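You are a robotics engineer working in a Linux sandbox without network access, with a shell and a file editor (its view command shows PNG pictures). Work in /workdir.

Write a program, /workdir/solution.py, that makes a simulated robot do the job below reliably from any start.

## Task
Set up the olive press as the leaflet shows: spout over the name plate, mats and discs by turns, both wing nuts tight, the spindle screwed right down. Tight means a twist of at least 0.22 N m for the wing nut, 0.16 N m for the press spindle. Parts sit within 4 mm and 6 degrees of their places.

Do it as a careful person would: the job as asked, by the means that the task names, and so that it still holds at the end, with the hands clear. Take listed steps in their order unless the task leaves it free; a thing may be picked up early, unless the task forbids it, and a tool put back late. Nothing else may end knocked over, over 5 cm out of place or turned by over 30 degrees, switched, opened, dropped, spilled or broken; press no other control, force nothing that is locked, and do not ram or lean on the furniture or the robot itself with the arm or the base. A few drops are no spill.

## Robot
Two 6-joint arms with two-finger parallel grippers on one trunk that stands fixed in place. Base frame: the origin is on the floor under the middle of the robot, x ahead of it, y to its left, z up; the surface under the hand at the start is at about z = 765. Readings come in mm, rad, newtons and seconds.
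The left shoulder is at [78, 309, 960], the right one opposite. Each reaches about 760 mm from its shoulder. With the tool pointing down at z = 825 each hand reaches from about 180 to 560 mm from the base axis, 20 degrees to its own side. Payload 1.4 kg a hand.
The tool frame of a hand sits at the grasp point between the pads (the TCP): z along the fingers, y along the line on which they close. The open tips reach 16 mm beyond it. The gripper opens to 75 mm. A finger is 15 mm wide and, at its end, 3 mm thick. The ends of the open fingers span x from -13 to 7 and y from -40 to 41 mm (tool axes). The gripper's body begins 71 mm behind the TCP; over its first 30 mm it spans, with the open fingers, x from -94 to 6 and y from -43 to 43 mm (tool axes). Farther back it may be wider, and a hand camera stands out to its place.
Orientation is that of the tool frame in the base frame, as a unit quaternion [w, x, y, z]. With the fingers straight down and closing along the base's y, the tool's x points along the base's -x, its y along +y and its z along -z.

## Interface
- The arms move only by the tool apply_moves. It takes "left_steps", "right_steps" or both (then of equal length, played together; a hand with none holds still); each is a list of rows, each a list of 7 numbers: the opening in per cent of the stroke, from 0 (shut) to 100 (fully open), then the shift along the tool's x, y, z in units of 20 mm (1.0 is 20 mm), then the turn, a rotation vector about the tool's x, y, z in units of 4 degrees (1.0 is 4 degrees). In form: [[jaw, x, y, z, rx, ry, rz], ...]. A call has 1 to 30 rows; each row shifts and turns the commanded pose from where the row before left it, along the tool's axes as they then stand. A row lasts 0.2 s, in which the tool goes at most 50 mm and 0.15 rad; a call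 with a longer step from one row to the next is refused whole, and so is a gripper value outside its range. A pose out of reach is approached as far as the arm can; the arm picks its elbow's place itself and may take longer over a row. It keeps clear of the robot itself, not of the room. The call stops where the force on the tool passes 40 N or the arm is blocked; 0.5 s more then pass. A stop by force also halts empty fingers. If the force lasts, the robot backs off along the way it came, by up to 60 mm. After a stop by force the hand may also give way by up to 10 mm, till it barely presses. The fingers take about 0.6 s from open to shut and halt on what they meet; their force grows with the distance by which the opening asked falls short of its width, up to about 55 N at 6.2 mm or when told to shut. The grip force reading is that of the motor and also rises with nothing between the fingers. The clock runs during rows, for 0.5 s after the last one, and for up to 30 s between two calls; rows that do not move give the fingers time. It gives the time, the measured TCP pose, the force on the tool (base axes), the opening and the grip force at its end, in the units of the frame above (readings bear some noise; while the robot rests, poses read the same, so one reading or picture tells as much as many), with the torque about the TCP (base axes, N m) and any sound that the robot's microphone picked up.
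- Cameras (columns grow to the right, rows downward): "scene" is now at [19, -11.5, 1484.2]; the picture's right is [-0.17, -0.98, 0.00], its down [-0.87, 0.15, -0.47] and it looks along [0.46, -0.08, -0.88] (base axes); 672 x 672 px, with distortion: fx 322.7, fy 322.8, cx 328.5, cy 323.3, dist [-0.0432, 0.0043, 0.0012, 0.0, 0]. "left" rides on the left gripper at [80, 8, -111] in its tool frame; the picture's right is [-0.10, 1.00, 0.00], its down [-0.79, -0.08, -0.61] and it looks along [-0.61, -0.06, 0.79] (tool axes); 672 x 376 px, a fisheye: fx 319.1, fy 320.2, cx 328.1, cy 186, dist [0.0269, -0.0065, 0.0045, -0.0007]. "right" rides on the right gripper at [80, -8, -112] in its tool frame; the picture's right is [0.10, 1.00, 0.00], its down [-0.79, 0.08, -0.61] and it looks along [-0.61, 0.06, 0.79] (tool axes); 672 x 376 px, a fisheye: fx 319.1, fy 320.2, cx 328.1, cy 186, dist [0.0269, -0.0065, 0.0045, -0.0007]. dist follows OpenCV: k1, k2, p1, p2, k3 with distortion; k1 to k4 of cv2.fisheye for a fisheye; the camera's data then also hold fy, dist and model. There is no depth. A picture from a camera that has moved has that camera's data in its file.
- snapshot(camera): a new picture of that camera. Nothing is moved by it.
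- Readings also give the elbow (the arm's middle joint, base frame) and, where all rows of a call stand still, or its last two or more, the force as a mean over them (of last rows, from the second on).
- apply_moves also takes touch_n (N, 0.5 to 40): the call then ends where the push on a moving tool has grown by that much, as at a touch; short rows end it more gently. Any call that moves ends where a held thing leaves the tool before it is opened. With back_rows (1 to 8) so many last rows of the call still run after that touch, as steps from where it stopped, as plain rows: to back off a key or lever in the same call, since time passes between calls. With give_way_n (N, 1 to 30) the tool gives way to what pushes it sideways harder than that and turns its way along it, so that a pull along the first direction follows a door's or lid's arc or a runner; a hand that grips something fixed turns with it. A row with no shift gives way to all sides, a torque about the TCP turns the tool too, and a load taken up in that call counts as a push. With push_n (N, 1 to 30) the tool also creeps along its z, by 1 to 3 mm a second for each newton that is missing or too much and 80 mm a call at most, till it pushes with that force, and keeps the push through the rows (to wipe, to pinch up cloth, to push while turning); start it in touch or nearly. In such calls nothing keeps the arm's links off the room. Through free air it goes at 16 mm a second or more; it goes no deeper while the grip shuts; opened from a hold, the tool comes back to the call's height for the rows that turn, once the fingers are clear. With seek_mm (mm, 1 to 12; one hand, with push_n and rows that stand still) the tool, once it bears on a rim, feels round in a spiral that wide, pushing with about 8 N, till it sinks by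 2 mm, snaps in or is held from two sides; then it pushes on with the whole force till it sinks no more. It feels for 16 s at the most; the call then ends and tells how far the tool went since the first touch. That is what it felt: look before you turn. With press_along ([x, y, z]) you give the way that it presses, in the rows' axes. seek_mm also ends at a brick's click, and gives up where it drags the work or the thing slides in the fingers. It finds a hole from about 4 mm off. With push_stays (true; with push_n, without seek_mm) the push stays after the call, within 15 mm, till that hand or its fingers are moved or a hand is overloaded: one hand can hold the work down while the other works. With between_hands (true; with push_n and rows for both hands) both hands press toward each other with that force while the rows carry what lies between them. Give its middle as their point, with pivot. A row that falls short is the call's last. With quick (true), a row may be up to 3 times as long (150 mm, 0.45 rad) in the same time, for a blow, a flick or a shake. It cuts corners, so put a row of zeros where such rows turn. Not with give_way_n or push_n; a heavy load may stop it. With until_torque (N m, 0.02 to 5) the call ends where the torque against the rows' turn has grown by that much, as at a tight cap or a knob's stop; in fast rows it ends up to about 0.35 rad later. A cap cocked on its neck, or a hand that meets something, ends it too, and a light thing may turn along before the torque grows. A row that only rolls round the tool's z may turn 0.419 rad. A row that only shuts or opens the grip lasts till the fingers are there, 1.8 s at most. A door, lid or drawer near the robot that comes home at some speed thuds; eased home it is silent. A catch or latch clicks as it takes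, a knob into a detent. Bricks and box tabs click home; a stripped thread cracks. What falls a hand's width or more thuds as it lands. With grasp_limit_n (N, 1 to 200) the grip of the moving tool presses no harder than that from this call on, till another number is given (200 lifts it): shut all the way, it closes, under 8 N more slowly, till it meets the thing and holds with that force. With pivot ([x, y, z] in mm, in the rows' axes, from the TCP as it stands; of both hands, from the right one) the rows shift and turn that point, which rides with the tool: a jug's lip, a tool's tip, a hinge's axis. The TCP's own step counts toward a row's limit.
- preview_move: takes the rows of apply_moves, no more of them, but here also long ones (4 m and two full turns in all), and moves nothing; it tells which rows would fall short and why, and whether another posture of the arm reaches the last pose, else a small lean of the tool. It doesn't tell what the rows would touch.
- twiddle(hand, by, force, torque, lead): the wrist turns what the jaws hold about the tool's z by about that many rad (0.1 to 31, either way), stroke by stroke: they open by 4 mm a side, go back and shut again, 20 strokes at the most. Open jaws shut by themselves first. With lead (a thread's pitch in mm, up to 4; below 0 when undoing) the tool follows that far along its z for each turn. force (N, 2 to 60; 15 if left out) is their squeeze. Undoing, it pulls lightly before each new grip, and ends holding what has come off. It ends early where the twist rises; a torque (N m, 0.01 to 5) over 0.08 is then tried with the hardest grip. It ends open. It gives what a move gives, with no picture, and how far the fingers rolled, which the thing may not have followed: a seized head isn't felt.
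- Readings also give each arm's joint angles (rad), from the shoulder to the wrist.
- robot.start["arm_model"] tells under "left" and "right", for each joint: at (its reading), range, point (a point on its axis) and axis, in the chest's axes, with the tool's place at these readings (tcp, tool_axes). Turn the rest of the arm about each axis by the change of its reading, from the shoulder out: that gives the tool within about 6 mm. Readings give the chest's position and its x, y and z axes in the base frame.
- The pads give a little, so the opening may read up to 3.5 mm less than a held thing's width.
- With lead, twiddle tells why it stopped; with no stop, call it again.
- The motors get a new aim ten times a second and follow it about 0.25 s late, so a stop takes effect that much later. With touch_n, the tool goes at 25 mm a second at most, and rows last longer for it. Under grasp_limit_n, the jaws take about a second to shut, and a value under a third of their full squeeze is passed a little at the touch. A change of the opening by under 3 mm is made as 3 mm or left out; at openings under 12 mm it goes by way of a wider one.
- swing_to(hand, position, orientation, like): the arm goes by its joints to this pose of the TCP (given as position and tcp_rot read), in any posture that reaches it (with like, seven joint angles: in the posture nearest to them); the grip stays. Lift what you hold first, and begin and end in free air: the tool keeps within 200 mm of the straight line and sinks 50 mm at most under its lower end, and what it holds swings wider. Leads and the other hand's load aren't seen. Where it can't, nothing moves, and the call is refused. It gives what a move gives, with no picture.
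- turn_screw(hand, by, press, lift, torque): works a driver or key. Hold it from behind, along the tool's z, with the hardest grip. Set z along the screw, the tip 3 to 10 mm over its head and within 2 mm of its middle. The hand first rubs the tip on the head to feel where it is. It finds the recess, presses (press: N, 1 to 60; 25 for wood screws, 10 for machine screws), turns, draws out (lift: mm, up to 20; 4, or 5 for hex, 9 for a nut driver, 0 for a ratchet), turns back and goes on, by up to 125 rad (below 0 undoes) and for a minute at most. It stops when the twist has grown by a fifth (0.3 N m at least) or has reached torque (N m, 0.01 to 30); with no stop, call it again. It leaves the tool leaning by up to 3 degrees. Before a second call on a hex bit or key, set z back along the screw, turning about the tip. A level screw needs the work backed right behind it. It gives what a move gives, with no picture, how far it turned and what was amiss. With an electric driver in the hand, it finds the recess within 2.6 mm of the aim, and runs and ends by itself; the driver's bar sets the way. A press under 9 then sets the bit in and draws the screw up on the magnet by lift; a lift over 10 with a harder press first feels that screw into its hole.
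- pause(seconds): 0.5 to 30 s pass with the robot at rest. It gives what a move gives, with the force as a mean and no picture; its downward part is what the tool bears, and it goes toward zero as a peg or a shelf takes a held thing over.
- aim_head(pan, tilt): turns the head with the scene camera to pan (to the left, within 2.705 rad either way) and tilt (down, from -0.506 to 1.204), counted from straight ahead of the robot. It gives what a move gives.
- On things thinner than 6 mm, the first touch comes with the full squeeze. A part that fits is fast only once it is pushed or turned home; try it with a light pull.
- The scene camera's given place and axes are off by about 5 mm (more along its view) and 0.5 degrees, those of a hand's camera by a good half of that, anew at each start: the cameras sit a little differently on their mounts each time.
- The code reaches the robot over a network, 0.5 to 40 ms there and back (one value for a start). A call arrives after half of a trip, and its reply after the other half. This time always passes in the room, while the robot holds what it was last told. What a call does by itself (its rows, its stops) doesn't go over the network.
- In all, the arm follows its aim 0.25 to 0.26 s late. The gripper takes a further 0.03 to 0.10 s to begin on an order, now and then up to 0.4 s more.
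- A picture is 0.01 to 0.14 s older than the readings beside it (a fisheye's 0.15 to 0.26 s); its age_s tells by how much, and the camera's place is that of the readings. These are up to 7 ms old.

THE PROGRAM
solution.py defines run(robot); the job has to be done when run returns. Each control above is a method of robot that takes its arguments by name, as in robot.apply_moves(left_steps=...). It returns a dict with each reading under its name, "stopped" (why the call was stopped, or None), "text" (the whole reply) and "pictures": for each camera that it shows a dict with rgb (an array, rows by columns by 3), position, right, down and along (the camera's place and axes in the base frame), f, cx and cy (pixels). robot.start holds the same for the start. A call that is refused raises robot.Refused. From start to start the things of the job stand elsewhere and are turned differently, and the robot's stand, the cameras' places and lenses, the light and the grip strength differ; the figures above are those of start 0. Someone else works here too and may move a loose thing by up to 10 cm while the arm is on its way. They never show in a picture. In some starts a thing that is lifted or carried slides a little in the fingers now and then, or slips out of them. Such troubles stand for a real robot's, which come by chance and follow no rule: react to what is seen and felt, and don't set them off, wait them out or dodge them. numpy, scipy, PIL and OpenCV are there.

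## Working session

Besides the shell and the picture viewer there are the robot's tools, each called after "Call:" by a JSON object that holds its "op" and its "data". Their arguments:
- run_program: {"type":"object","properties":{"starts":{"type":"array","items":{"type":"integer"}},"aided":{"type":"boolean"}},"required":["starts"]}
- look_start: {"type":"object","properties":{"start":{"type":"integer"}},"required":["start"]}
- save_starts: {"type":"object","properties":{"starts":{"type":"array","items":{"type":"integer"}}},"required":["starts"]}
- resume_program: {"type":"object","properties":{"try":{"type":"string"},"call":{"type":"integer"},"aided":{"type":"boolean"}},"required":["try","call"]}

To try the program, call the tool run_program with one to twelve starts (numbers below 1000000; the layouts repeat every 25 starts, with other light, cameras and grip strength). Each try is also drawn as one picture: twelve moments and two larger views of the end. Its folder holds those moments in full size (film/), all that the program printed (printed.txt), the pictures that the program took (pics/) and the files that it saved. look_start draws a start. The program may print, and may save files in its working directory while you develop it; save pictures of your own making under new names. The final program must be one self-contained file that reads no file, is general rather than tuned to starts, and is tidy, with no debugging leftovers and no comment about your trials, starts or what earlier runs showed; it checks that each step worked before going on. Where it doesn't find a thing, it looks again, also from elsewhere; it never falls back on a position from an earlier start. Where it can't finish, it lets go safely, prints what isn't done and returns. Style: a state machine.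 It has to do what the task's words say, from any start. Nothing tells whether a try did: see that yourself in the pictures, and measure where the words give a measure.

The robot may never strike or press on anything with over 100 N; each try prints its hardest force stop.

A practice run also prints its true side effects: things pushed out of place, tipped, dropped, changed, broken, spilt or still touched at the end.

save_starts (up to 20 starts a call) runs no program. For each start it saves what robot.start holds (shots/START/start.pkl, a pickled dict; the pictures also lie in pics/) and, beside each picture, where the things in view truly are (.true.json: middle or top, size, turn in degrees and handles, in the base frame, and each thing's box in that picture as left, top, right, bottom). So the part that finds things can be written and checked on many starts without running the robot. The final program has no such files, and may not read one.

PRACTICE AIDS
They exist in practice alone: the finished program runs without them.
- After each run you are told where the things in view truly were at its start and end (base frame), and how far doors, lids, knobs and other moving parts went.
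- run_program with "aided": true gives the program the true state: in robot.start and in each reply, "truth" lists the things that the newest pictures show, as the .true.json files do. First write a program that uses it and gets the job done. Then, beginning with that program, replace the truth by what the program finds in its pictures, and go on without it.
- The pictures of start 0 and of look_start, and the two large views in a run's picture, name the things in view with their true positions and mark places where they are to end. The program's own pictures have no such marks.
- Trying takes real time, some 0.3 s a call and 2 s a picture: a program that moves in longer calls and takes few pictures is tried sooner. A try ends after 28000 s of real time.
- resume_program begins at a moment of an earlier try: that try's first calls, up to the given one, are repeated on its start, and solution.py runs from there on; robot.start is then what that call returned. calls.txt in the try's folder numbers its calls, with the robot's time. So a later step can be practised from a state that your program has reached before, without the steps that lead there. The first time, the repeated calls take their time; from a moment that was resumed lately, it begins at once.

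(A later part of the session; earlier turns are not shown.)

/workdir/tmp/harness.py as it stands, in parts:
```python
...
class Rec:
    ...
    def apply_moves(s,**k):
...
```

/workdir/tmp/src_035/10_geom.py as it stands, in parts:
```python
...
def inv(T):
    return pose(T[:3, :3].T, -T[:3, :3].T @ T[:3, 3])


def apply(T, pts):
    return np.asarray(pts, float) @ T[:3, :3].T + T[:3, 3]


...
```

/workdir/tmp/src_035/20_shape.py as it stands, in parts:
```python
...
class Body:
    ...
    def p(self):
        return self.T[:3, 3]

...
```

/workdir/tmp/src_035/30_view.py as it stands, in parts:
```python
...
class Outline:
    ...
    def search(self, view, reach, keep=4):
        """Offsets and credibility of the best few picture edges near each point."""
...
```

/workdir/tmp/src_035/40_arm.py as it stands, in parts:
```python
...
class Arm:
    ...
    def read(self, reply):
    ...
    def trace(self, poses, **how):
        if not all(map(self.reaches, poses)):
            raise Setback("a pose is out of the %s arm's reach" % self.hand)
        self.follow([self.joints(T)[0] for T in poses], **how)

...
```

```bash
cd /workdir && python -V; cat > tools/tr.sh <<'E'
#!/bin/bash
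awk -v a=$2 -v b=$3 '$1+0>=a && $1+0<=b' /workdir/runs/$1/trace.txt | sed "s/{'grasp_limit_n': \([0-9]*\)}/g\1/; s/{'until_torque.*}/UT/; s/, / /g; s/  */ /g" | cut -c1-140
E
chmod +x tools/tr.sh; tools/tr.sh 035_start146 155 178; echo; tools/tr.sh 035_start135 702 712; grep -h -B1 "fingers' way" runs/03[345]*/log.txt | grep -v '^--\|Setback' | cut -c1-90; for d in runs/03[345]*; do for n in $(grep -A1 "fingers' way" $d/log.txt | grep RECOVER | cut -d' ' -f1); do echo $d; tools/tr.sh $(basename $d) $((n-3)) $n | cut -d' ' -f1,5-; done; done | grep -v 146 | head -40
```

```text
Python 3.13.15
155 l travel<park<go<pick rows1 pos[254.6 467.9 989.8] open 74.5 grip 0 F[0.1 0.3 1.3] tz 0.02
156 r swing [-0.1 0.3 -1.3] open 74.5 
157 r travel<go<pick rows27 pos[415.7 140.9 850.9] open 74.5 grip 0 F[-6.6 -5.8 -0.7] tz -0.01
159 r line<settle rows13 pos[417.1 139.5 829.8] open 74.5 grip 0 F[-1.2 -1.4 -0.8] tz 0.02
160 r line<close_on rows11 pos[417.3 139.9 813.1] open 74.5 grip 0 F[-1.3 -1.8 0.6] tz 0.04
161 r line<settle rows10 pos[418.2 137.6 810.5] open 74.5 grip 0 F[-6.9 -7.7 -0.1] tz 0.00
162 r line<settle rows10 pos[417.1 141.6 813.9] open 74.5 grip 0 F[-1.6 -1.4 1.6] tz -0.02
163 r swing [-0.1 0.1 0.1] open 74.5 
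164 r travel<go<pick rows5 pos[415.2 140.1 848.0] open 74.5 grip 0 F[0.3 1.6 -0.6] tz 0.00
166 r line<settle rows13 pos[414.8 141.5 828.4] open 74.5 grip 0 F[1.1 1.1 0.1] tz -0.04
167 r line<settle rows10 pos[414.3 142.5 827.7] open 74.5 grip 0 F[0.8 1.6 0.6] tz 0.00
168 r line<close_on rows11 pos[414.7 141.2 809.6] open 74.5 grip 0 F[-4.4 -4.5 0.2] tz -0.08
169 r line<settle rows10 pos[413.6 143.5 812.2] open 74.5 grip 0 F[0.2 -0.4 -0.1] tz 0.01
170 r line<settle rows10 pos[412.9 140.2 806.6] open 74.5 grip 0 F[-0.1 -0.4 0.7] tz 0.00
171 r swing [1.1 1.3 2.2] open 74.5 
172 r travel<go<pick rows11 pos[415.0 142.5 852.3] open 74.5 grip 0 F[-0.1 0.5 -0.8] tz 0.03
174 r line<settle rows13 pos[412.6 141.2 827.4] open 74.5 grip 0 F[0.7 0.2 -0.1] tz -0.05
175 r line<close_on rows11 pos[413.8 142.4 812.1] open 74.5 grip 0 F[-0.1 0.3 0.8] tz 0.00
176 r set_jaws<close_on<pick rows1 g25 pos[414.0 142.2 811.3] open 58.9 grip 21 F[1.9 1.4 1.7] tz -0.01
177 r line<pick rows10 pos[412.6 139.8 831.5] open 58.9 grip 21 F[-0.7 -0.3 -0.8] tz 0.01

702 l set_jaws<close_on<screw rows1 g22 pos[507.2 12.4 936.0] open 18.7 grip 20 F[1.8 -1.0 0.9] tz -0.04
703 l set_jaws<tighten<screw rows1 g200 pos[507.3 12.6 935.9] open 18.4 grip 56 F[0.9 -0.8 -1.0] tz 0.04
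704 l wind<tighten rows3 pos[507.7 13.7 936.3] open 18.4 grip 56 F[3.1 -4.2 2.1] tz 0.19
705 l wind<tighten rows2 pos[507.6 13.9 936.0] open 18.4 grip 56 F[1.9 -2.7 2.1] tz 0.24
706 l wind<tighten rows2 pos[507.7 13.9 936.2] open 18.4 grip 56 F[1.1 -3.8 1.1] tz 0.46
707 l wind<tighten rows1 pos[507.9 13.8 935.8] open 18.4 grip 55 F[-2.1 -0.2 -0.5] tz 0.31
708 l wind<tighten rows1 pos[508.1 13.8 935.6] open 18.4 grip 56 F[-1.1 -0.3 1.0] tz 0.38
709 l wind<tighten rows1 pos[508.1 13.9 936.0] open 18.7 grip 56 F[0.6 -3.2 1.3] tz 0.41
710 l wind<tighten rows1 pos[508.0 14.1 936.0] open 18.7 grip 56 F[1.4 -3.2 1.5] tz 0.45
711 l wind<tighten rows1 pos[508.2 14.3 936.1] open 18.7 grip 56 F[3.9 -6.8 0.9] tz 0.89
712 l let_go<screw rows4 pos[507.8 14.6 935.6] open 35.7 grip 0 F[0.3 0.0 0.4] tz -0.04
  [64]l beam 0.48/114 d0.5/0.4 [ 326.4 -306.8  780.9] y178 t0.1 TRUE [330.0, -306.0] z781.
527 1987s SCREW nut right w19 o35 p45 h83
  [34]r mat 0.75/157 d0.2/0.2 [430.6 129.7 785. ] y80 t0.6 TRUE [430.0, 133.0] z785.0 y-88
  [32]r mat 0.78/158 d0.3/0.3 [436.  124.7 785.3] y53 t0.7 TRUE [435.0, 127.0] z785.0 y-91
  [35]r mat 0.79/157 d0.1/0.1 [428.  123.2 784.9] y71 t0.4 TRUE [430.0, 127.0] z785.0 y-88
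1156 4906s SCREW spindle right w24 o40 p49 h76
438 1565s SCREW nut right w19 o35 p45 h92
1168 4589s SCREW nut right w19 o35 p55 h72
  [30]r mat 0.75/157 d0.2/0.4 [418.5 128.7 784.8] y79 t0.8 
  [31]r mat 0.76/155 d1.1/0.2 [417.8 129.5 784.9] y69 t0.8 
runs/033_start104
351 pos[324.8 -301.1 835.3] open 47.0 grip 0 F[2.2 -2.4 0.3] tz 0.02
352 pos[325.3 -301.1 821.8] open 47.0 grip 0 F[-0.6 0.8 -0.5] tz 0.03
353 pos[325.5 -300.1 816.9] open 47.0 grip 0 F[1.9 -1.9 0.2] tz 0.01
354 pos[324.5 -299.5 816.5] open 47.0 grip 0 F[0.0 0.9 -0.1] tz 0.00
runs/033_start107
528 pos[506.2 16.7 973.5] open 34.4 grip 0 F[-1.0 -1.0 -0.1] tz -0.02
529 pos[504.5 16.5 950.0] open 34.4 grip 0 F[-0.1 0.8 -0.9] tz -0.04
530 pos[504.5 18.9 955.0] open 34.4 grip 0 F[8.0 2.8 2.2] tz 0.09
531 pos[506.2 14.2 952.7] open 34.4 grip 0 F[3.0 1.8 -1.0] tz -0.04
runs/033_start114
180 pos[429.9 133.6 820.6] open 75.1 grip 0 F[-0.1 -0.2 -0.6] tz 0.02
181 pos[433.0 135.5 808.3] open 75.1 grip 0 F[1.2 1.4 0.6] tz 0.03
182 pos[431.8 133.1 802.4] open 75.1 grip 0 F[-3.0 -3.7 -0.2] tz -0.01
183 pos[428.3 133.7 800.8] open 75.1 grip 0 F[1.1 1.6 -0.3] tz 0.02
runs/033_start122
176 pos[426.5 135.7 830.7] open 75.0 grip 0 F[-0.5 0.8 -0.9] tz -0.01
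177 pos[428.5 137.4 815.1] open 75.0 grip 0 F[1.5 2.6 0.9] tz -0.03
178 pos[426.4 136.7 810.0] open 75.0 grip 0 F[-1.0 -0.3 0.1] tz 0.02
179 pos[429.3 138.0 816.1] open 75.0 grip 0 F[-1.6 -1.5 0.2] tz 0.03
runs/034_start118
187 pos[425.1 135.0 829.1] open 74.6 grip 0 F[-4.1 -5.5 0.0] tz 0.03
188 pos[423.8 135.7 808.7] open 74.6 grip 0 F[-3.3 -3.5 1.1] tz 0.02
189 pos[424.6 134.7 808.9] open 74.6 grip 0 F[0.1 0.8 -1.0] tz 0.00
190 pos[424.9 138.1 815.9] open 74.6 grip 0 F[6.8 7.3 -0.1] tz 0.02
runs/034_start118
1158 pos[509.5 -63.2 989.5] open 40.3 grip 0 F[-0.6 -0.1 -0.3] tz -0.01
1159 pos[508.0 -60.0 969.9] open 40.3 grip 0 F[0.3 0.2 2.0] tz 0.01
1160 pos[507.8 -61.2 970.5] open 40.3 grip 0 F[0.5 0.0 0.0] tz -0.01
1161 pos[507.6 -60.7 965.5] open 40.3 grip 0 F[0.2 0.3 -1.0] tz 0.03
runs/034_start128
440 pos[513.3 -4.1 955.5] open 35.4 grip 0 F[7.3 1.9 1.5] tz -0.01
441 pos[514.3 7.6 942.1] open 35.4 grip 0 F[-2.0 -1.5 -0.8] tz 0.01
442 pos[512.9 10.4 942.1] open 35.4 grip 0 F[-1.0 0.0 -0.3] tz 0.01
443 pos[511.7 9.4 936.4] open 35.4 grip 0 F[9.0 3.5 2.2] tz 0.01
runs/034_start141
1169 pos[553.5 -93.3 953.1] open 35.3 grip 0 F[3.9 0.1 0.9] tz -0.01
1170 pos[553.3 -91.1 945.6] open 35.8 grip 3 F[-1.7 -1.1 0.5] tz 0.05
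1171 pos[553.0 -90.4 945.7] open 35.8 grip 3 F[0.8 -0.8 3.5] tz 0.05
1172 pos[552.9 -89.8 945.4] open 35.6 grip 2 F[-1.1 0.1 3.0] tz 0.06
```

```bash
cd /workdir && grep -E '^ *(16[0-2]|70[5-7])\b' runs/035_start146/calls.txt runs/035_start135/calls.txt | cut -c1-150; cat > solution.py <<'E'
def run(robot):
    h='right'
    r=robot.start; print(r[h+'_position'],r[h+'_wrist_force'],r[h+'_ft_torque'],r[h+'_joint angles'])
    for n in (1,1,1,1,4,4,1,1):
        r=robot.apply_moves(**{h+'_steps':[[100,0,0,0,0,0,0]]*n}); print(n,r['clock'],r[h+'_position'],r[h+'_wrist_force'],r[h+'_ft_torque'],r[h+'_joint angles'])
E
```

```text
runs/035_start146/calls.txt:160 361.0 s apply_moves
runs/035_start146/calls.txt:161 363.5 s apply_moves
runs/035_start146/calls.txt:162 366.1 s apply_moves
runs/035_start146/calls.txt:705 1575.8 s snapshot
runs/035_start146/calls.txt:706 1576.3 s snapshot
runs/035_start146/calls.txt:707 1577.5 s apply_moves
runs/035_start135/calls.txt:160 341.5 s apply_moves
runs/035_start135/calls.txt:161 342.4 s swing_to
runs/035_start135/calls.txt:162 346.5 s apply_moves
runs/035_start135/calls.txt:705 1561.2 s apply_moves
runs/035_start135/calls.txt:706 1562.1 s apply_moves
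runs/035_start135/calls.txt:707 1562.8 s apply_moves
```

Call:
{"op": "resume_program", "data": {"try": "035_start146", "call": 161}}

```text
start 146: the program ran to its end; ended at 370 s after 8 calls; force stops 0; side effects: none; picture: runs/036_start146/film.png
truly, at the start (base frame, mm): olive press base middle [511.0, -60.0, 846.0], turned -90.0 degrees; oil pan middle [326.0, 273.0, 783.0], turned -158.0 degrees; centre pin middle [331.0, 129.0, 809.0], turned -92.0 degrees; steel disc middle [521.0, 128.0, 787.0], turned -92.0 degrees; filled olive mat middle [421.0, 131.0, 791.0], turned -92.0 degrees; steel disc middle [434.0, 231.0, 787.0], turned -92.0 degrees; filled olive mat middle [529.0, 228.0, 791.0], turned -92.0 degrees; filled olive mat middle [426.0, -238.0, 791.0], turned -91.0 degrees; cross beam middle [297.0, -358.0, 790.0], turned 64.0 degrees; pressing block middle [535.0, -347.0, 786.0], turned 68.0 degrees; wing nut middle [413.0, -302.0, 784.0], turned 29.0 degrees; wing nut middle [446.0, -386.0, 784.0], turned 43.0 degrees; press spindle middle [570.0, -219.0, 786.0], turned -64.0 degrees; press part tray middle [430.0, -308.0, 780.0], turned -91.0 degrees; press part tray middle [428.0, 196.0, 778.0], turned -92.0 degrees; wire napkin holder middle [630.0, 545.0, 811.0], turned 166.0 degrees
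truly, at the end (base frame, mm): olive press base middle [511.0, -60.0, 846.0], turned -90.0 degrees; oil pan middle [496.0, -61.0, 807.0], turned -90.0 degrees; centre pin middle [511.0, -61.0, 837.0], turned -131.0 degrees; steel disc middle [521.0, 128.0, 787.0], turned -92.0 degrees; filled olive mat middle [421.0, 131.0, 791.0], turned -92.0 degrees; steel disc middle [512.0, -60.0, 826.0], turned -154.0 degrees; filled olive mat middle [529.0, 227.0, 791.0], turned -92.0 degrees; filled olive mat middle [510.0, -61.0, 817.0], turned -84.0 degrees; cross beam middle [297.0, -358.0, 790.0], turned 64.0 degrees; pressing block middle [535.0, -347.0, 786.0], turned 68.0 degrees; wing nut middle [413.0, -302.0, 784.0], turned 29.0 degrees; wing nut middle [446.0, -386.0, 784.0], turned 43.0 degrees; press spindle middle [570.0, -219.0, 786.0], turned -64.0 degrees; press part tray middle [428.0, 196.0, 778.0], turned -92.0 degrees; olive press leaflet middle [722.0, -57.0, 898.0], turned -90.0 degrees; flower jug middle [751.0, 396.0, 866.0], turned 130.0 degrees
[417.9, 137.6, 810.3] [-8.7, -7.8, 0.4] [0.02, -0.11, 0.01] [0.848, 1.058, 0.0, 0.934, 0.712, 1.323, -0.496]
1 364.2 [417.7, 138.8, 811.7] [-1.0, -2.2, -0.4] [-0.01, 0.01, -0.01] [0.852, 1.056, 0.0, 0.932, 0.712, 1.325, -0.496]
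1 365.0 [417.7, 138.8, 811.7] [-1.6, -0.8, -0.7] [0.02, 0.0, 0.03] [0.852, 1.056, 0.0, 0.932, 0.712, 1.325, -0.496]
1 365.7 [417.7, 138.8, 811.7] [-1.9, -1.1, 0.7] [0.02, -0.03, 0.01] [0.852, 1.056, 0.0, 0.932, 0.712, 1.325, -0.496]
1 366.4 [417.7, 138.8, 811.7] [-1.7, -2.2, 0.2] [0.01, 0.0, 0.0] [0.852, 1.056, 0.0, 0.932, 0.712, 1.325, -0.496]
4 367.7 [417.7, 138.8, 811.7] [-2.4, -1.6, 0.4] [-0.02, 0.0, 0.0] [0.852, 1.056, 0.0, 0.932, 0.712, 1.325, -0.496]
4 369.1 [417.7, 138.8, 811.7] [-0.6, -2.6, 0.4] [0.02, 0.01, 0.0] [0.852, 1.056, 0.0, 0.932, 0.712, 1.325, -0.496]
1 369.8 [417.7, 138.8, 811.7] [-2.1, -2.1, -0.2] [0.04, -0.01, -0.01] [0.852, 1.056, 0.0, 0.932, 0.712, 1.325, -0.496]
1 370.5 [417.7, 138.8, 811.7] [-0.8, -1.2, -1.2] [-0.01, 0.01, 0.03] [0.852, 1.056, 0.0, 0.932, 0.712, 1.325, -0.496]
```

```bash
cd /workdir && cat src/*.py > solution.py && cat >> solution.py <<'E'
def run(robot):
    h='left'
    r=robot.start; print(r[h+'_position'],r[h+'_wrist_force'],r[h+'_ft_torque'],r[h+'_joint angles'])
    def R(r): w,x,y,z=r[h+'_tcp_rot']; return Rotation.from_quat([x,y,z,w])
    R0=R(r); ax=R0.inv().apply([0,0,-1.])
    def go(rows,tag):
        r=robot.apply_moves(**{h+'_steps':rows},pivot=[1,0,7]); print(tag,r[h+'_wrist_force'],r[h+'_ft_torque'],r[h+'_opening'],'turn %.2f'%np.degrees((R(r)*R0.inv()).as_rotvec()[2]))
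    Z=[0]*7
    for n in (1,1,4): go([Z]*n,'still%d'%n)
    for k in range(5):
        go([[0,0,0,0,*(ax*1.5/4).tolist()]],'STEP')
        for n in (1,1,4): go([Z]*n,'still%d'%n)
    for k in range(6): go([[0,0,0,0,*(-ax*1.5/4).tolist()]]+[Z]*4,'BACK')
E
```

```text
(no output)
```

Call:
{"op": "resume_program", "data": {"try": "035_start135", "call": 706}}

```text
start 135: the program ran to its end; ended at 1591 s after 29 calls; force stops 0; side effects: press nut is still touched; picture: runs/037_start135/film.png
truly, at the start (base frame, mm): olive press base middle [511.0, -60.0, 846.0], turned -90.0 degrees; oil pan middle [336.0, 235.0, 783.0], turned -24.0 degrees; centre pin middle [327.0, 129.0, 809.0], turned -94.0 degrees; steel disc middle [517.0, 122.0, 787.0], turned -94.0 degrees; filled olive mat middle [417.0, 128.0, 791.0], turned -94.0 degrees; steel disc middle [434.0, 227.0, 787.0], turned -94.0 degrees; filled olive mat middle [529.0, 221.0, 791.0], turned -94.0 degrees; filled olive mat middle [426.0, -238.0, 791.0], turned -91.0 degrees; cross beam middle [340.0, -330.0, 791.0], turned -81.0 degrees; pressing block middle [529.0, -357.0, 786.0], turned -91.0 degrees; wing nut middle [415.0, -316.0, 784.0], turned -21.0 degrees; wing nut middle [419.0, -397.0, 784.0], turned -126.0 degrees; press spindle middle [531.0, -250.0, 803.0], turned -81.0 degrees; press part tray middle [430.0, -308.0, 780.0], turned -91.0 degrees; press part tray middle [427.0, 193.0, 778.0], turned -94.0 degrees; wire napkin holder middle [630.0, 545.0, 811.0], turned 166.0 degrees
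truly, at the end (base frame, mm): olive press base middle [511.0, -60.0, 846.0], turned -90.0 degrees; oil pan middle [497.0, -60.0, 807.0], turned -90.0 degrees; centre pin middle [512.0, -59.0, 837.0], turned -124.0 degrees; steel disc middle [511.0, -60.0, 826.0], turned -114.0 degrees; filled olive mat middle [512.0, -60.0, 835.0], turned -86.0 degrees; steel disc middle [512.0, -58.0, 844.0], turned 155.0 degrees; filled olive mat middle [512.0, -60.0, 853.0], turned 166.0 degrees; filled olive mat middle [512.0, -59.0, 817.0], turned -152.0 degrees; cross beam middle [510.0, -59.0, 907.0], turned 90.0 degrees; pressing block middle [511.0, -59.0, 873.0], turned -2.0 degrees; wing nut middle [511.0, 15.0, 928.0], turned 23.0 degrees; wing nut middle [419.0, -397.0, 784.0], turned -126.0 degrees; press spindle middle [531.0, -250.0, 803.0], turned -81.0 degrees; olive press leaflet middle [726.0, -42.0, 898.0], turned -93.0 degrees; press part tray middle [427.0, 193.0, 778.0], turned -94.0 degrees; press part tray middle [430.0, -308.0, 780.0], turned -91.0 degrees
[507.9, 13.7, 936.1] [1.2, -4.6, 0.3] [0.09, 0.04, 0.45] [0.703, 0.552, 0.0, 1.478, 0.387, 2.152, 0.571]
still1 [1.1, -2.2, 0.9] [0.09, 0.04, 0.28] 18.4 turn 0.05
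still1 [0.3, -2.5, 1.4] [0.06, 0.07, 0.27] 18.4 turn -0.05
still4 [1.3, -3.2, 1.6] [0.19, 0.06, 0.3] 18.4 turn -0.16
STEP [1.1, -2.4, 1.9] [0.1, 0.08, 0.33] 18.4 turn -1.39
still1 [0.9, -2.7, 1.8] [0.13, 0.11, 0.31] 18.4 turn -1.39
still1 [2.0, -2.7, 1.6] [0.07, 0.14, 0.33] 18.4 turn -1.49
still4 [0.6, -2.8, 1.5] [0.12, 0.11, 0.26] 18.4 turn -1.59
STEP [-3.3, 0.6, 0.8] [0.19, 0.02, 0.33] 18.4 turn -2.93
still1 [0.6, -3.3, 2.0] [0.26, 0.18, 0.38] 18.4 turn -2.93
still1 [0.3, -1.5, 1.9] [0.17, 0.11, 0.31] 18.4 turn -2.93
still4 [0.7, -3.0, 2.3] [0.13, 0.1, 0.26] 18.4 turn -3.03
STEP [1.5, -3.1, 1.1] [0.12, 0.1, 0.4] 18.7 turn -4.06
still1 [0.7, -2.3, 1.3] [0.1, 0.11, 0.33] 18.4 turn -4.16
still1 [-0.2, -2.5, 1.5] [0.09, 0.1, 0.37] 18.4 turn -4.26
still4 [0.6, -2.3, 2.1] [0.0, 0.1, 0.24] 18.4 turn -4.26
STEP [2.8, -5.7, 3.1] [0.11, 0.08, 0.58] 18.7 turn -5.59
still1 [0.9, -3.2, 2.4] [0.05, 0.17, 0.4] 18.7 turn -5.59
still1 [0.7, -2.1, 2.6] [0.09, 0.18, 0.34] 18.7 turn -5.70
still4 [0.2, -2.5, 2.1] [0.07, 0.11, 0.31] 18.7 turn -5.70
STEP [2.2, -4.3, 0.7] [0.16, -0.05, 0.54] 18.7 turn -6.98
still1 [1.1, -3.1, 0.8] [0.15, 0.08, 0.39] 18.7 turn -7.08
still1 [-0.2, -3.2, 1.5] [0.14, 0.15, 0.39] 18.7 turn -7.18
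still4 [0.9, -3.5, 1.3] [0.06, 0.07, 0.32] 18.7 turn -7.13
BACK [0.8, -2.2, 1.1] [0.14, -0.04, 0.23] 18.7 turn -7.03
BACK [-0.7, -0.3, 0.1] [0.13, -0.08, 0.12] 18.4 turn -6.52
BACK [-0.3, -0.1, 0.4] [0.22, -0.1, 0.02] 18.4 turn -5.44
BACK [0.2, 0.7, -0.2] [0.08, -0.01, -0.14] 18.4 turn -4.52
BACK [-1.5, 1.0, -0.7] [0.02, 0.03, -0.2] 18.4 turn -3.50
BACK [-1.3, 1.8, -0.2] [0.03, 0.02, -0.22] 18.4 turn -2.32
```

```bash
cd /workdir && cat > tools/tq2.py <<'E'
import sys,re,glob
for d in sorted(glob.glob('/workdir/runs/%s*/'%sys.argv[1])):
  L=open(d+'log.txt').read().split('\n')
  for i,l in enumerate(L):
    m=re.search(r'SCREW (\w)\w+ (\w)\w+ w(\d+) o\d+ p(\d+) h(-?\d+)',l)
    if m and (len(sys.argv)<3 or m.group(1)==sys.argv[2]):
        y=re.search(r'\] y(-?\d+)',L[i-1]); t=[]
        for k in L[i+1:]:
            if re.match(r'\d+ \d+s',k) or '[' in k[:4]: break
            w=re.search(r'wind \w (\d+) tz (\S+)',k)
            if w and int(w.group(1))<=6: t.append('%d'%(100*float(w.group(2))))
        if t: print(d[-4:-1],m.group(1),m.group(2),'w'+m.group(3),(int(m.group(5))-int(y.group(1))+90)%180-90,'p'+m.group(4),':',*t)
E
python tools/tq2.py 035
```

```text
125 n r w19 23 p44 : 16 31 32 43 37 42 42 44 41 44 40 36 53
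125 n r w19 23 p30 : 20 35 34 41 44 53
125 s l w24 0 p55 : 20 31 31 35 23 25 24 15 30 28 30 37 28 39 44
129 n l w19 -23 p50 : 30 50
129 n r w19 24 p25 : 16 28 26 39 21 23 32 28 26 50
129 s l w24 15 p55 : 15 24 28 31 31 28 46
131 n r w19 23 p45 : 32 24 31 38 39 49
131 n r w19 24 p35 : 18 40 26 33 41 41 50
131 s r w24 14 p45 : 25 23 24 35 27
135 n l w19 -27 p50 : 19 24 46 31 38 41 45 89
135 n r w19 -23 p45 : 14 37 24 37 44 41 50
135 s r w24 1 p50 : 23 23 28 26 37 26 38 32 38 24 18 15 48
137 n l w19 -26 p50 : 17 23 32 28 34 43 50
137 n r w19 -23 p40 : 23 28 34 60
137 s r w24 9 p45 : 25 25 26 55
138 n l w19 -26 p50 : 25 24 60
138 n r w19 -23 p30 : 20 30 33 34 38 45 55
138 s r w24 14 p50 : 35 34 27 28 64
144 n l w19 -24 p55 : 14 41 24 70
144 n r w19 -25 p40 : 22 28 32 59
144 s r w24 0 p45 : 26 25 28 28 38 45
145 n r w19 22 p45 : 23 25 63
145 n r w19 14 p35 : 16 21 31 71
145 s l w24 15 p55 : 23 34 37 28 36 28 41 48
146 n r w19 -24 p50 : 19 24 28 31 53
146 n r w19 24 p25 : 28 31 38 41 40 48
146 s r w24 -15 p40 : 26 20 26 31 33 63
149 n l w19 22 p50 : 23 43 30 28 54
149 n r w19 -24 p30 : 15 24 33 59
149 s r w24 12 p55 : 34 30 26 35 26 34 53
```

```bash
cd /workdir && wc -l src/*.py && cat src/80_job.py
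```

```text
   170 src/10_geom.py
   173 src/20_shape.py
   197 src/25_parts.py
    93 src/27_handling.py
   195 src/30_view.py
    79 src/32_search.py
    77 src/35_hand.py
   186 src/40_arm.py
   141 src/50_world.py
   122 src/55_find.py
   129 src/60_plan.py
   151 src/65_moves.py
    85 src/70_skills.py
   405 src/80_job.py
  2203 total


# ------------------------------------------------------------------ the state machine

MOST_TRIES = 14


class Job:
    """Each state is a method that does one thing, checks it and returns the next state."""

    def __init__(self, robot):
        right, left = Arm(robot, "right"), Arm(robot, "left")
        right.other, left.other = left, right
        self.robot, self.world = robot, World([right, left])
        self.base, self.fitted = None, []
        self.part = self.hold = self.release = self.berth = self.search = self.view = self.errand = None
        self.astray, self.regrip, self.snug, self.strokes, self.sweep = True, False, False, 0, 0.0
        self.troubles = self.picks = 0

    def run(self):
        state = self.survey
        while state:
            try:
                state = state()
            except (Setback, self.robot.Refused) as trouble:
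                print("Setback with the %s: %s." % (self.step.name, trouble))
                self.troubles += 1
                state = self.recover if self.troubles < MOST_TRIES else self.finish

    # -------------------------------------------------------------- what the states share

    @property
    def step(self):
        return STEPS[len(self.fitted)]

    @property
    def seat(self):
        return self.base.T @ pose(p=(0, self.step.y, self.step.z))

    @property
    def receiver(self):
        return next(b for b in (self.base, *self.fitted) if b.name == self.step.onto)

    @property
    def mouth(self):
        """Where the part's foot enters, as a shift from its seat."""
        return apply(self.receiver.T, (0, self.step.y, self.step.mouth)) - self.seat[:3, 3]

    @property
    def target(self):
        """The pose in which the held part is to come to rest."""
        return self.berth.body.T @ self.hold.turn

    @property
    def unscrewed(self):
        """How far the nut or the spindle has still to go down."""
        return self.part.p[2] - self.seat[2, 3] + THREADS[self.part.name].length

    def loose(self, *names):
        return [b for b in self.world.named(*names) if b not in self.fitted]

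    def missing(self, name):
        return sum(step.name == name for step in STEPS) - len(self.world.named(name))

    def room(self, arm, reserved=()):
        """What the arm keeps clear of, with the other arm as it stands and at the tool poses reserved for it."""
        postures = [arm.other.q] + [arm.other.joints(T)[0] for T in reserved]
        robot = [TRUNK] + [b for q in postures for b in arm.other.bulk(q)]
        return Room([b for b in self.world.bodies if b.holder is not arm] + robot)

    def park(self, arm):
        T = pose(DOWN_POSE, shoulder(arm.hand) * [1, 1.55, 1] + [195, 0, 30])
        if np.linalg.norm(arm.aim[:3, 3] - T[:3, 3]) > 40:
            travel(arm, self.room(arm), T)

    def go(self, arm, T):
        self.errand = arm, T
        self.park(arm.other)
        travel(arm, self.room(arm), T)

    def look(self, arm, twist=0):
        doubtful = [b for b in [self.part] + [self.receiver] * (self.step.onto == "pin") if b in self.world.bodies]
        self.view = self.world.look(arm, doubtful, twist)
        if any(self.view.refutes(b, 80) for b in self.world.named("tray", "base")):
            self.astray = True
            raise Setback("the base or a tray is not where it was")
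        return self.view

    def plan(self, body):
        return plan_move(self.world, body, self.seat, (self.step.drop, self.mouth[2] + HOVER))

    def lose(self, body):
        """Forgets where a part is and begins a search round its last place."""
        if body.holder:
            self.world.detach(body.holder, np.eye(6))
        self.world.remove(body)
        self.seek([body])

    def seek(self, lost=()):
        self.search = Search(self.world, lost, {self.step.name: [self.seat[:3, 3] + share * self.mouth for share in (0, 1)]})

    def watch(self, arm, slip=1.0):
        """Finds how the part lies in the fingers now."""
        body = arm.held
        if arm.opening < self.hold.grip.width - 8:
            raise Setback("it has slipped out of the fingers")
        for size in (slip, 4.0):
            self.world.loosen(body, slippage(arm.grip, size))
            if not self.look(arm, PARTS[body.name].twist).refutes(body, 30):
                break

    def call_helper(self, helper, reserved=()):
        """Sets the idle arm's camera to look at the mouth from the side, from a new place, if there is room for it."""
        side = np.sign(shoulder(helper.hand)[1])
        target = apply(self.seat, (0, side * POST_Y * (self.step.name == "beam"), 0)) + self.mouth
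        now, sight = (helper.T @ helper.mount)[:3, 3], unit((target - (helper.other.T @ helper.other.mount)[:3, 3]) * [1, 1, 0])

        def drawback(eye):
            alike = (unit((eye - target) * [1, 1, 0]) @ sight) ** 2 + (np.linalg.norm(eye - now) < 70)
            return np.linalg.norm(eye - target) + 0.3 * eye[2] + 300 * alike

        eyes = [around(target, side * bearing, rise, distance)
                for distance in (250, 300, 350) for bearing in range(112, 180, 12) for rise in (20, 30, 42)]
        helper.set_jaws(STROKE)
        for T in itertools.islice(vantages(helper, self.room(helper, reserved), target, sorted(eyes, key=drawback)), 4):
            with contextlib.suppress(Setback):
                return travel(helper, self.room(helper), T)

    def accept(self, body):
        self.fitted.append(body)
        self.strokes = self.troubles = self.picks = 0
        for arm in self.world.arms:
            arm.mishaps.clear()

    def unsettle(self, lean):
        """Allows for what handling may have shifted on the press; given a lean, takes the pin as upright within so many degrees."""
        self.world.loosen(self.base, spread(0.3, 0, 0, 0.2))
        for body, step in zip(self.fitted, STEPS):
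            self.world.loosen(body, spread(0.7, 0.2, 0.4, 0.4))
            if body.name == "pin" and lean:
                body.T = raised(self.fitted[0].T, step.z - STEPS[0].z)
                self.world.add(body, spread(0.6, 0.3, lean, 1))

    def study(self, arm, tray):
        """Learns the arm's errors, and which tray this is, from two pictures that also serve the search."""
        side, views = np.sign(shoulder(arm.hand)[1]), []
        for x, y, z, heading in ((-170, 30, 170, 0), (-30, 70, 165, -15)):
            self.go(arm, grasp(tray.p + (x, side * y, z), side * heading, 0))
            views.append(self.world.look(arm))
        best = likeliest(views, [Body("tray", shape, tray.T @ turn) for shape in TRAYS for turn in TWOFOLD], [])
        tray.shape, tray.T, self.view = best.shape, best.T, views[1]
        self.world.absorb(arm, views[1], [tray])
        fit(views[0], [tray.copy()], block_diag(spread(2, 2, 0.5, 0.5), FIXED))
        return views

    # -------------------------------------------------------------- states

    def survey(self):
        """Finds the base, the trays and the leaflet, and has each arm study its tray."""
        world = self.world
        for arm in world.arms:
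            self.park(arm)
        for pan, tilt in ((-0.12, 1.05), (0.15, 0.9), (-0.4, 1.2)):
            self.robot.aim_head(pan=pan, tilt=tilt)
            found = find_furniture(View(self.robot.snapshot(camera="scene")["pictures"]["scene"]))
            if found:
                break
        else:
            raise Setback("the base and the trays are not in view")
        for body in world.bodies:
            if not body.holder:
                world.remove(body)
        world.add_all(*found)
        trays = sorted(world.named("tray"), key=lambda b: b.p[1])
        views = [view for arm, tray in zip(world.arms, trays) for view in self.study(arm, tray)]
        before, self.base, self.astray = self.base, world.named("base")[0], False
        for body in self.fitted + [self.part] * bool(self.strokes):
            body.T = self.base.T @ inv(before.T) @ body.T
            world.add(body, spread(2, 0.5, 1, 2))
        self.seek()
        for view in views:
            self.search.add(view)
        return self.choose

    def choose(self):
        """Decides what comes next."""
        if len(self.fitted) == len(STEPS):
            return self.finish
        if self.astray:
            return self.survey
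        if self.search:
            return self.locate
        if self.strokes:
            return self.reach
        if self.part and self.part.holder:
            return self.carry
        if self.picks >= MOST_TRIES:
            return self.finish
        if not self.loose(self.step.name):
            self.seek()
            return self.locate
        (_, legs), self.part = min(((self.plan(b), b) for b in self.loose(self.step.name)), key=lambda choice: choice[0][0])
        if not legs:
            self.lose(self.part)
            raise Setback("no grip takes it to its seat")
        self.hold = legs[0][0][1]
        return self.pick

    def locate(self):
        """Looks for the missing parts in the pictures so far, and takes one more from elsewhere."""
        for name in PARTS:
            self.search.find(name, self.missing(name), max(1, (self.troubles - 1) * (name == self.step.name)))
        if not any(map(self.missing, PARTS)) or len(self.search.eyes) > 11:
            self.search.find(self.step.name, int(not self.loose(self.step.name)), 0.05)
            self.search = None
            self.astray = not self.loose(self.step.name)
            if self.astray:
                raise Setback("it is nowhere to be seen")
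            return self.choose
        for arm, T in self.search.overlooks(self.view):
            if not arm.held and Room(self.world.bodies).hand_gap(T, STROKE) > 25:
                self.go(arm, T)
                arm.set_jaws(STROKE)
                self.search.add(self.look(arm))
                return self.locate
        self.astray = True
        raise Setback("no place is left to look from")

    def pick(self):
        """Checks that the part still lies there, takes it and lifts it clear."""
        body, hold, arm, part = self.part, self.hold, self.hold.arm, PARTS[self.part.name]
        body.T = body.T @ hold.turn
        planned = body.T @ hold.grip.T
        arm.set_jaws(hold.opening)
        self.go(arm, hold.back(planned))
        self.world.loosen(body, spread(2, 0.4, 1, 3))
        if not self.look(arm).confirms(body):
            self.lose(body)
            raise Setback("it is not where it was")
        x = difference(body.T @ hold.grip.T, planned)
        if np.linalg.norm(x[:3]) > 5 or np.degrees(np.linalg.norm(x[3:])) > 9:
            raise Setback("it lies otherwise than it seemed")
        rise = lift_height(Room(self.world.others(body)), body)
        close_on(hold, body.T @ hold.grip.T, part.squeeze)
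        grip = pose_in_fingers(arm, body, hold.grip)
        self.world.attach(body, arm, grip, slippage(grip, 0.5))
        arm.weight, self.regrip, self.picks = part.weight, False, self.picks + 1
        arm.relax()
        arm.line(raised(arm.aim, rise), 4.0, shake=0.3)
        self.watch(arm, 1.5)
        return self.carry

    def carry(self):
        """Brings the held part over its seat, or over a free spot where it can be gripped anew."""
        arm = self.part.holder
        legs = not self.regrip and self.plan(self.part)[1] or plan_move(self.world, self.part)[1]
        if not legs:
            raise Setback("it cannot be put anywhere as it is held")
        self.berth, self.hold = legs[0][1]
        self.go(arm, raised(self.target, self.berth.rises[1]) @ inv(arm.grip))
        return self.fit if np.linalg.norm(self.berth.body.p - self.seat[:3, 3]) < 15 else self.set_down

    def set_down(self):
        """Puts the held part down on a free spot."""
        arm, drop = self.part.holder, self.berth.rises[0]
        self.watch(arm, 1.0)
        arm.line(raised(self.target, drop - 1) @ inv(arm.grip), 3.0, shake=0.6)
        self.world.detach(arm, spread(2, 1.5, 4, 5))
        self.part.T = raised(self.part.T, -drop)
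        let_go(self.hold)
        if not self.look(arm).confirms(self.part):
            self.lose(self.part)
        return self.choose

    def fit(self):
        """Lines the part up with both cameras, lowers it onto its seat and lets it go."""
        body, arm, step = self.part, self.part.holder, self.step
        ends = [self.target @ turn @ inv(arm.grip) for turn in headings(-FIRST_TURN * (body.name in THREADS), 1, 30)]
        for attempt, (lean, twist) in enumerate(((0, 0), (0, 0), (5, 0), (5, 1), (1, -1), (5, 0))):
            if attempt % 2 == 0:
                self.call_helper(arm.other, ends + [self.hold.back(T) for T in ends])
            self.unsettle(lean)
            self.watch(arm, 1.0)
            self.look(arm.other)
            seated = raised(self.seat, step.drop) @ turned(np.radians(twist)) @ self.hold.turn @ inv(arm.grip)
            mouth = self.mouth - step.drop * UP + rot_z(2.4 * attempt) @ [0.5 * np.sqrt(max(attempt - 1, 0)), 0, 0]
            arm.line(moved(seated, mouth + 8 * UP))
            arm.settle(moved(seated, mouth + 3.5 * UP), 0.5)
            if lower_into(arm, seated, mouth) and (body.name not in THREADS or start_thread(arm, THREADS[body.name].lead)):
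                self.world.detach(arm, spread(1.5, 2, 2, 2))
                body.T = raised(body.T, -step.drop)
                let_go(self.hold)
                return self.inspect
            arm.relax()
            arm.line(raised(arm.aim, mouth[2] + 9 - arm.miss(seated)[2]), 4.0)
            arm.line(moved(seated, mouth + 9 * UP), shake=0.6)
        raise Setback("it does not go onto the " + step.onto)

    def inspect(self):
        """Measures how the part sits."""
        body, arm = self.part, self.hold.arm
        self.unsettle(0.7)
        if body.name == "pin":
            body.T = self.seat
            self.world.add(body, spread(0.8, 1.5, 1, 1))
        views = [self.look(a, PARTS[body.name].twist) for a in (arm.other, arm)]
        if not any(view.confirms(body) for view in views):
            self.lose(body)
            raise Setback("it is not on its seat")
        if body.name in THREADS:
            self.strokes, self.snug = 1, False
            return self.choose
        off = inv(self.seat) @ body.T
        shift = np.linalg.norm(off[:3, 3] * [1, 1, 0.8])
        turn = max(abs(np.degrees(yaw_of(off))) * (body.name == "pan"), tilt_of(off) * (0.3 if body.name == "pin" else 0.7))
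        if shift > 3.2 or turn > 4:
            raise Setback("it sits %.1f mm and %.1f degrees off" % (shift, turn))
        self.accept(body)
        return self.choose

    def reach(self):
        """Chooses the next stroke for the nut or the spindle, and checks from there how it stands on its thread."""
        body, thread, world = self.part, THREADS[self.part.name], self.world
        body.T = turned(yaw_of(body.T), [*self.seat[:2, 3], body.p[2]])
        berth = Berth(world.arms, Room(world.others(body)), body.copy(turned(0, self.seat[:3, 3] - thread.length * UP)),
                      thread.grips, ROUND, (max(self.unscrewed - 3, 0), max(self.unscrewed, 0) + 2))
        busy = self.hold.arm
        self.hold, self.release, self.sweep = plan_stroke(
            berth, yaw_of(body.T), lambda arm, grip: 40 * (arm is not busy) + 250 * self.snug * (1 - grip.firmness))
        arm = self.hold.arm
        body.T = planned = body.T @ self.hold.turn
        arm.set_jaws(self.hold.opening)
        self.go(arm, self.hold.back(planned @ self.hold.grip.T))
        world.loosen(body, spread(0.4, 0.6, 0.3, 5))
        if not any(self.look(arm, degrees).confirms(body) for degrees in (24, 88)[self.snug:]):
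            world.loosen(body, spread(1, 2, 1, 5))
            self.call_helper(arm.other)
            if not self.look(arm.other, 88).confirms(body):
                self.strokes = 0
                self.lose(body)
                raise Setback("it does not show on its thread")
        self.strokes += 1
        if self.strokes > 70:
            raise Setback("it does not come tight")
        behind = np.degrees(wrap(yaw_of(body.T) - yaw_of(planned)))
        self.sweep += behind
        return self.screw if abs(behind) < 10 else self.reach

    def screw(self):
        """Gives the nut or the spindle one stroke, and tightens it once it has come down."""
        body, thread, arm = self.part, THREADS[self.part.name], self.hold.arm
        body.T = turned(yaw_of(body.T), [*self.seat[:2, 3], body.p[2]])
        self.park(arm.other)
        close_on(self.hold, body.T @ self.hold.grip.T, 22)
        arm.relax()
        before, firm, tight = arm.T, self.hold.grip.firmness > 0, False
        if not (self.snug and firm):
            self.snug = not run_down(arm, body.p, self.sweep, thread.lead)
        rest = self.sweep + np.degrees(yaw_of(arm.T @ inv(before)))
        if self.snug and firm:
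            tight, self.snug = tighten(arm, body.p, rest, thread.torque), rest < 60
        gone = yaw_of(arm.T @ inv(before))
        body.T = raised(body.T @ turned(gone), thread.lead * gone / (2 * np.pi))
        let_go(self.release if rest < self.sweep / 2 else self.hold)
        if tight and self.unscrewed > 3:
            raise Setback("it is tight %.0f mm before it is down" % self.unscrewed)
        if tight:
            self.accept(body)
        if not self.snug:
            self.troubles = 0
        return self.choose

    def recover(self):
        """Opens the fingers unless they hold a part, and notes where things keep going wrong."""
        if self.errand and self.troubles > 1:
            self.errand[0].mishaps.append(self.errand[1])
        for arm in self.world.arms:
            if arm.held and arm.opening < self.hold.grip.width - 8:
                self.lose(arm.held)
            if not arm.held and arm.jaw == 0:
                arm.set_jaws(min(max(arm.opening + 10, self.hold.opening), STROKE))
        self.regrip |= self.troubles % 2 == 0
        if self.troubles % 3 == 0 and self.part in self.loose(self.step.name) and not (self.part.holder or self.strokes):
            self.lose(self.part)
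        return self.choose

    def finish(self):
        """Puts down what is held, takes the hands clear and tells what is left undone."""
        self.regrip = True
        with contextlib.suppress(Setback, self.robot.Refused):
            if self.part and self.part.holder:
                self.carry()
                self.set_down()
        for arm in self.world.arms:
            with contextlib.suppress(Setback, self.robot.Refused):
                arm.set_jaws(max(arm.jaw, min(arm.opening + 10, STROKE)))
                if arm.held:
                    self.lose(arm.held)
                self.park(arm)
        undone = [step.name for step in STEPS[len(self.fitted):]]
        print("Not done: %s." % ", ".join(undone) if undone else "The press is set up.")


def run(robot):
    Job(robot).run()
```

```bash
cd /workdir && cat src/70_skills.py
```

```text
# ------------------------------------------------------------------ what the hands do

def close_on(hold, T, squeeze):
    """Takes the open fingers from their stand-off to the tool pose T and shuts them on the part."""
    arm = hold.arm
    arm.settle(hold.back(T, 18), within=1.2, tries=2)
    arm.line(T, 4.0, shake=0.6)
    if np.linalg.norm(arm.miss(T)) > 1.5:
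        arm.settle(T, within=1.2, tries=2)
    if np.linalg.norm(arm.miss(T)) > 4.5:
        raise Setback("something is in the fingers' way")
    arm.set_jaws(0, grasp_limit_n=squeeze)
    if not hold.grip.width - 6 < arm.opening < hold.grip.width + 3:
        raise Setback("the fingers shut to %.0f mm, not %.0f" % (arm.opening, hold.grip.width))


def pose_in_fingers(arm, body, grip):
    """The part's pose on the tool once the pads have centred it and turned it square to them."""
    x = difference(inv(arm.T) @ body.T @ grip.T, np.eye(4))
    return nudged(np.eye(4), x * [1, 0, 1, 0, 1, 0]) @ inv(grip.T)


def let_go(hold):
    arm = hold.arm
    arm.jaw = float(hold.opening)
    arm.relax()
    arm.follow([arm.goal] * 4)
    if arm.opening < hold.opening - 4:
        arm.follow([arm.goal] * 4)
    arm.trace(list(itertools.takewhile(arm.reaches, [hold.back(arm.aim, d) for d in np.arange(5, STAND_OFF + 1, 5)])))


def wind(arm, axis, degrees, lead, step=5.0, **how):
    """Takes the tool clockwise round an upright axis and down along the thread."""
    start = moved(arm.aim, -axis)
    angles = np.linspace(0, degrees, int(abs(degrees) / step) + 2)[1:]
    arm.trace([turned(-np.radians(a), axis - UP * lead * a / 360) @ start for a in angles], **how)


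def lower_into(arm, seated, mouth):
    """Lowers the held part from a mouth, given as a shift from the tool pose at its seat; tells whether it went down."""
    depth = mouth[2]
    for sunk in [3.0, *np.arange(7.0, depth - 2, 9.0), max(depth + 1, 7.0)]:
        shift = np.r_[mouth[:2] * np.clip((11 - sunk) / 8, 0, 1), depth - sunk]
        arm.line(moved(seated, shift), 3.0, shake=0.6)
        if arm.miss(seated)[2] - max(shift[2], 0) > 3.3:
            arm.line(moved(seated, shift - 2 * UP), shake=1.0)
            if arm.miss(seated)[2] - max(shift[2], 0) > 3.3:
                return False
    return True


def start_thread(arm, lead):
    """Turns the held nut or spindle onto its thread; tells by a light pull whether it has caught."""
    wind(arm, arm.held.p, FIRST_TURN, lead, press=2.0, shake=0.6)
    arm.relax()
    before = arm.aim
    arm.line(raised(before, 13), 3.0, shake=1.0)
    caught = arm.miss(before)[2] < 5.5
    if caught:
        arm.line(before)
    return caught


def run_down(arm, axis, degrees, lead):
    """Turns the nut or the spindle in one go; tells whether it ran freely all the way."""
    with contextlib.suppress(Interrupted):
        wind(arm, axis, degrees, lead, until_torque=0.2)
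        return True
    return False


def tighten(arm, axis, degrees, torque):
    """Turns on with the hardest grip; tells whether, within that angle, the twist was reached or began to pry the jaws open."""
    arm.set_jaws(0, grasp_limit_n=200)
    shut = arm.opening
    while arm.torque[2] < (0.75 * torque if arm.opening > shut + 1 else torque):
        if degrees < 1:
            return False
        step = min(np.clip(12 * (torque - arm.torque[2]), 1.5, 4), degrees)
        wind(arm, axis, step, 0, 2.0)
        degrees -= step
    return True
```

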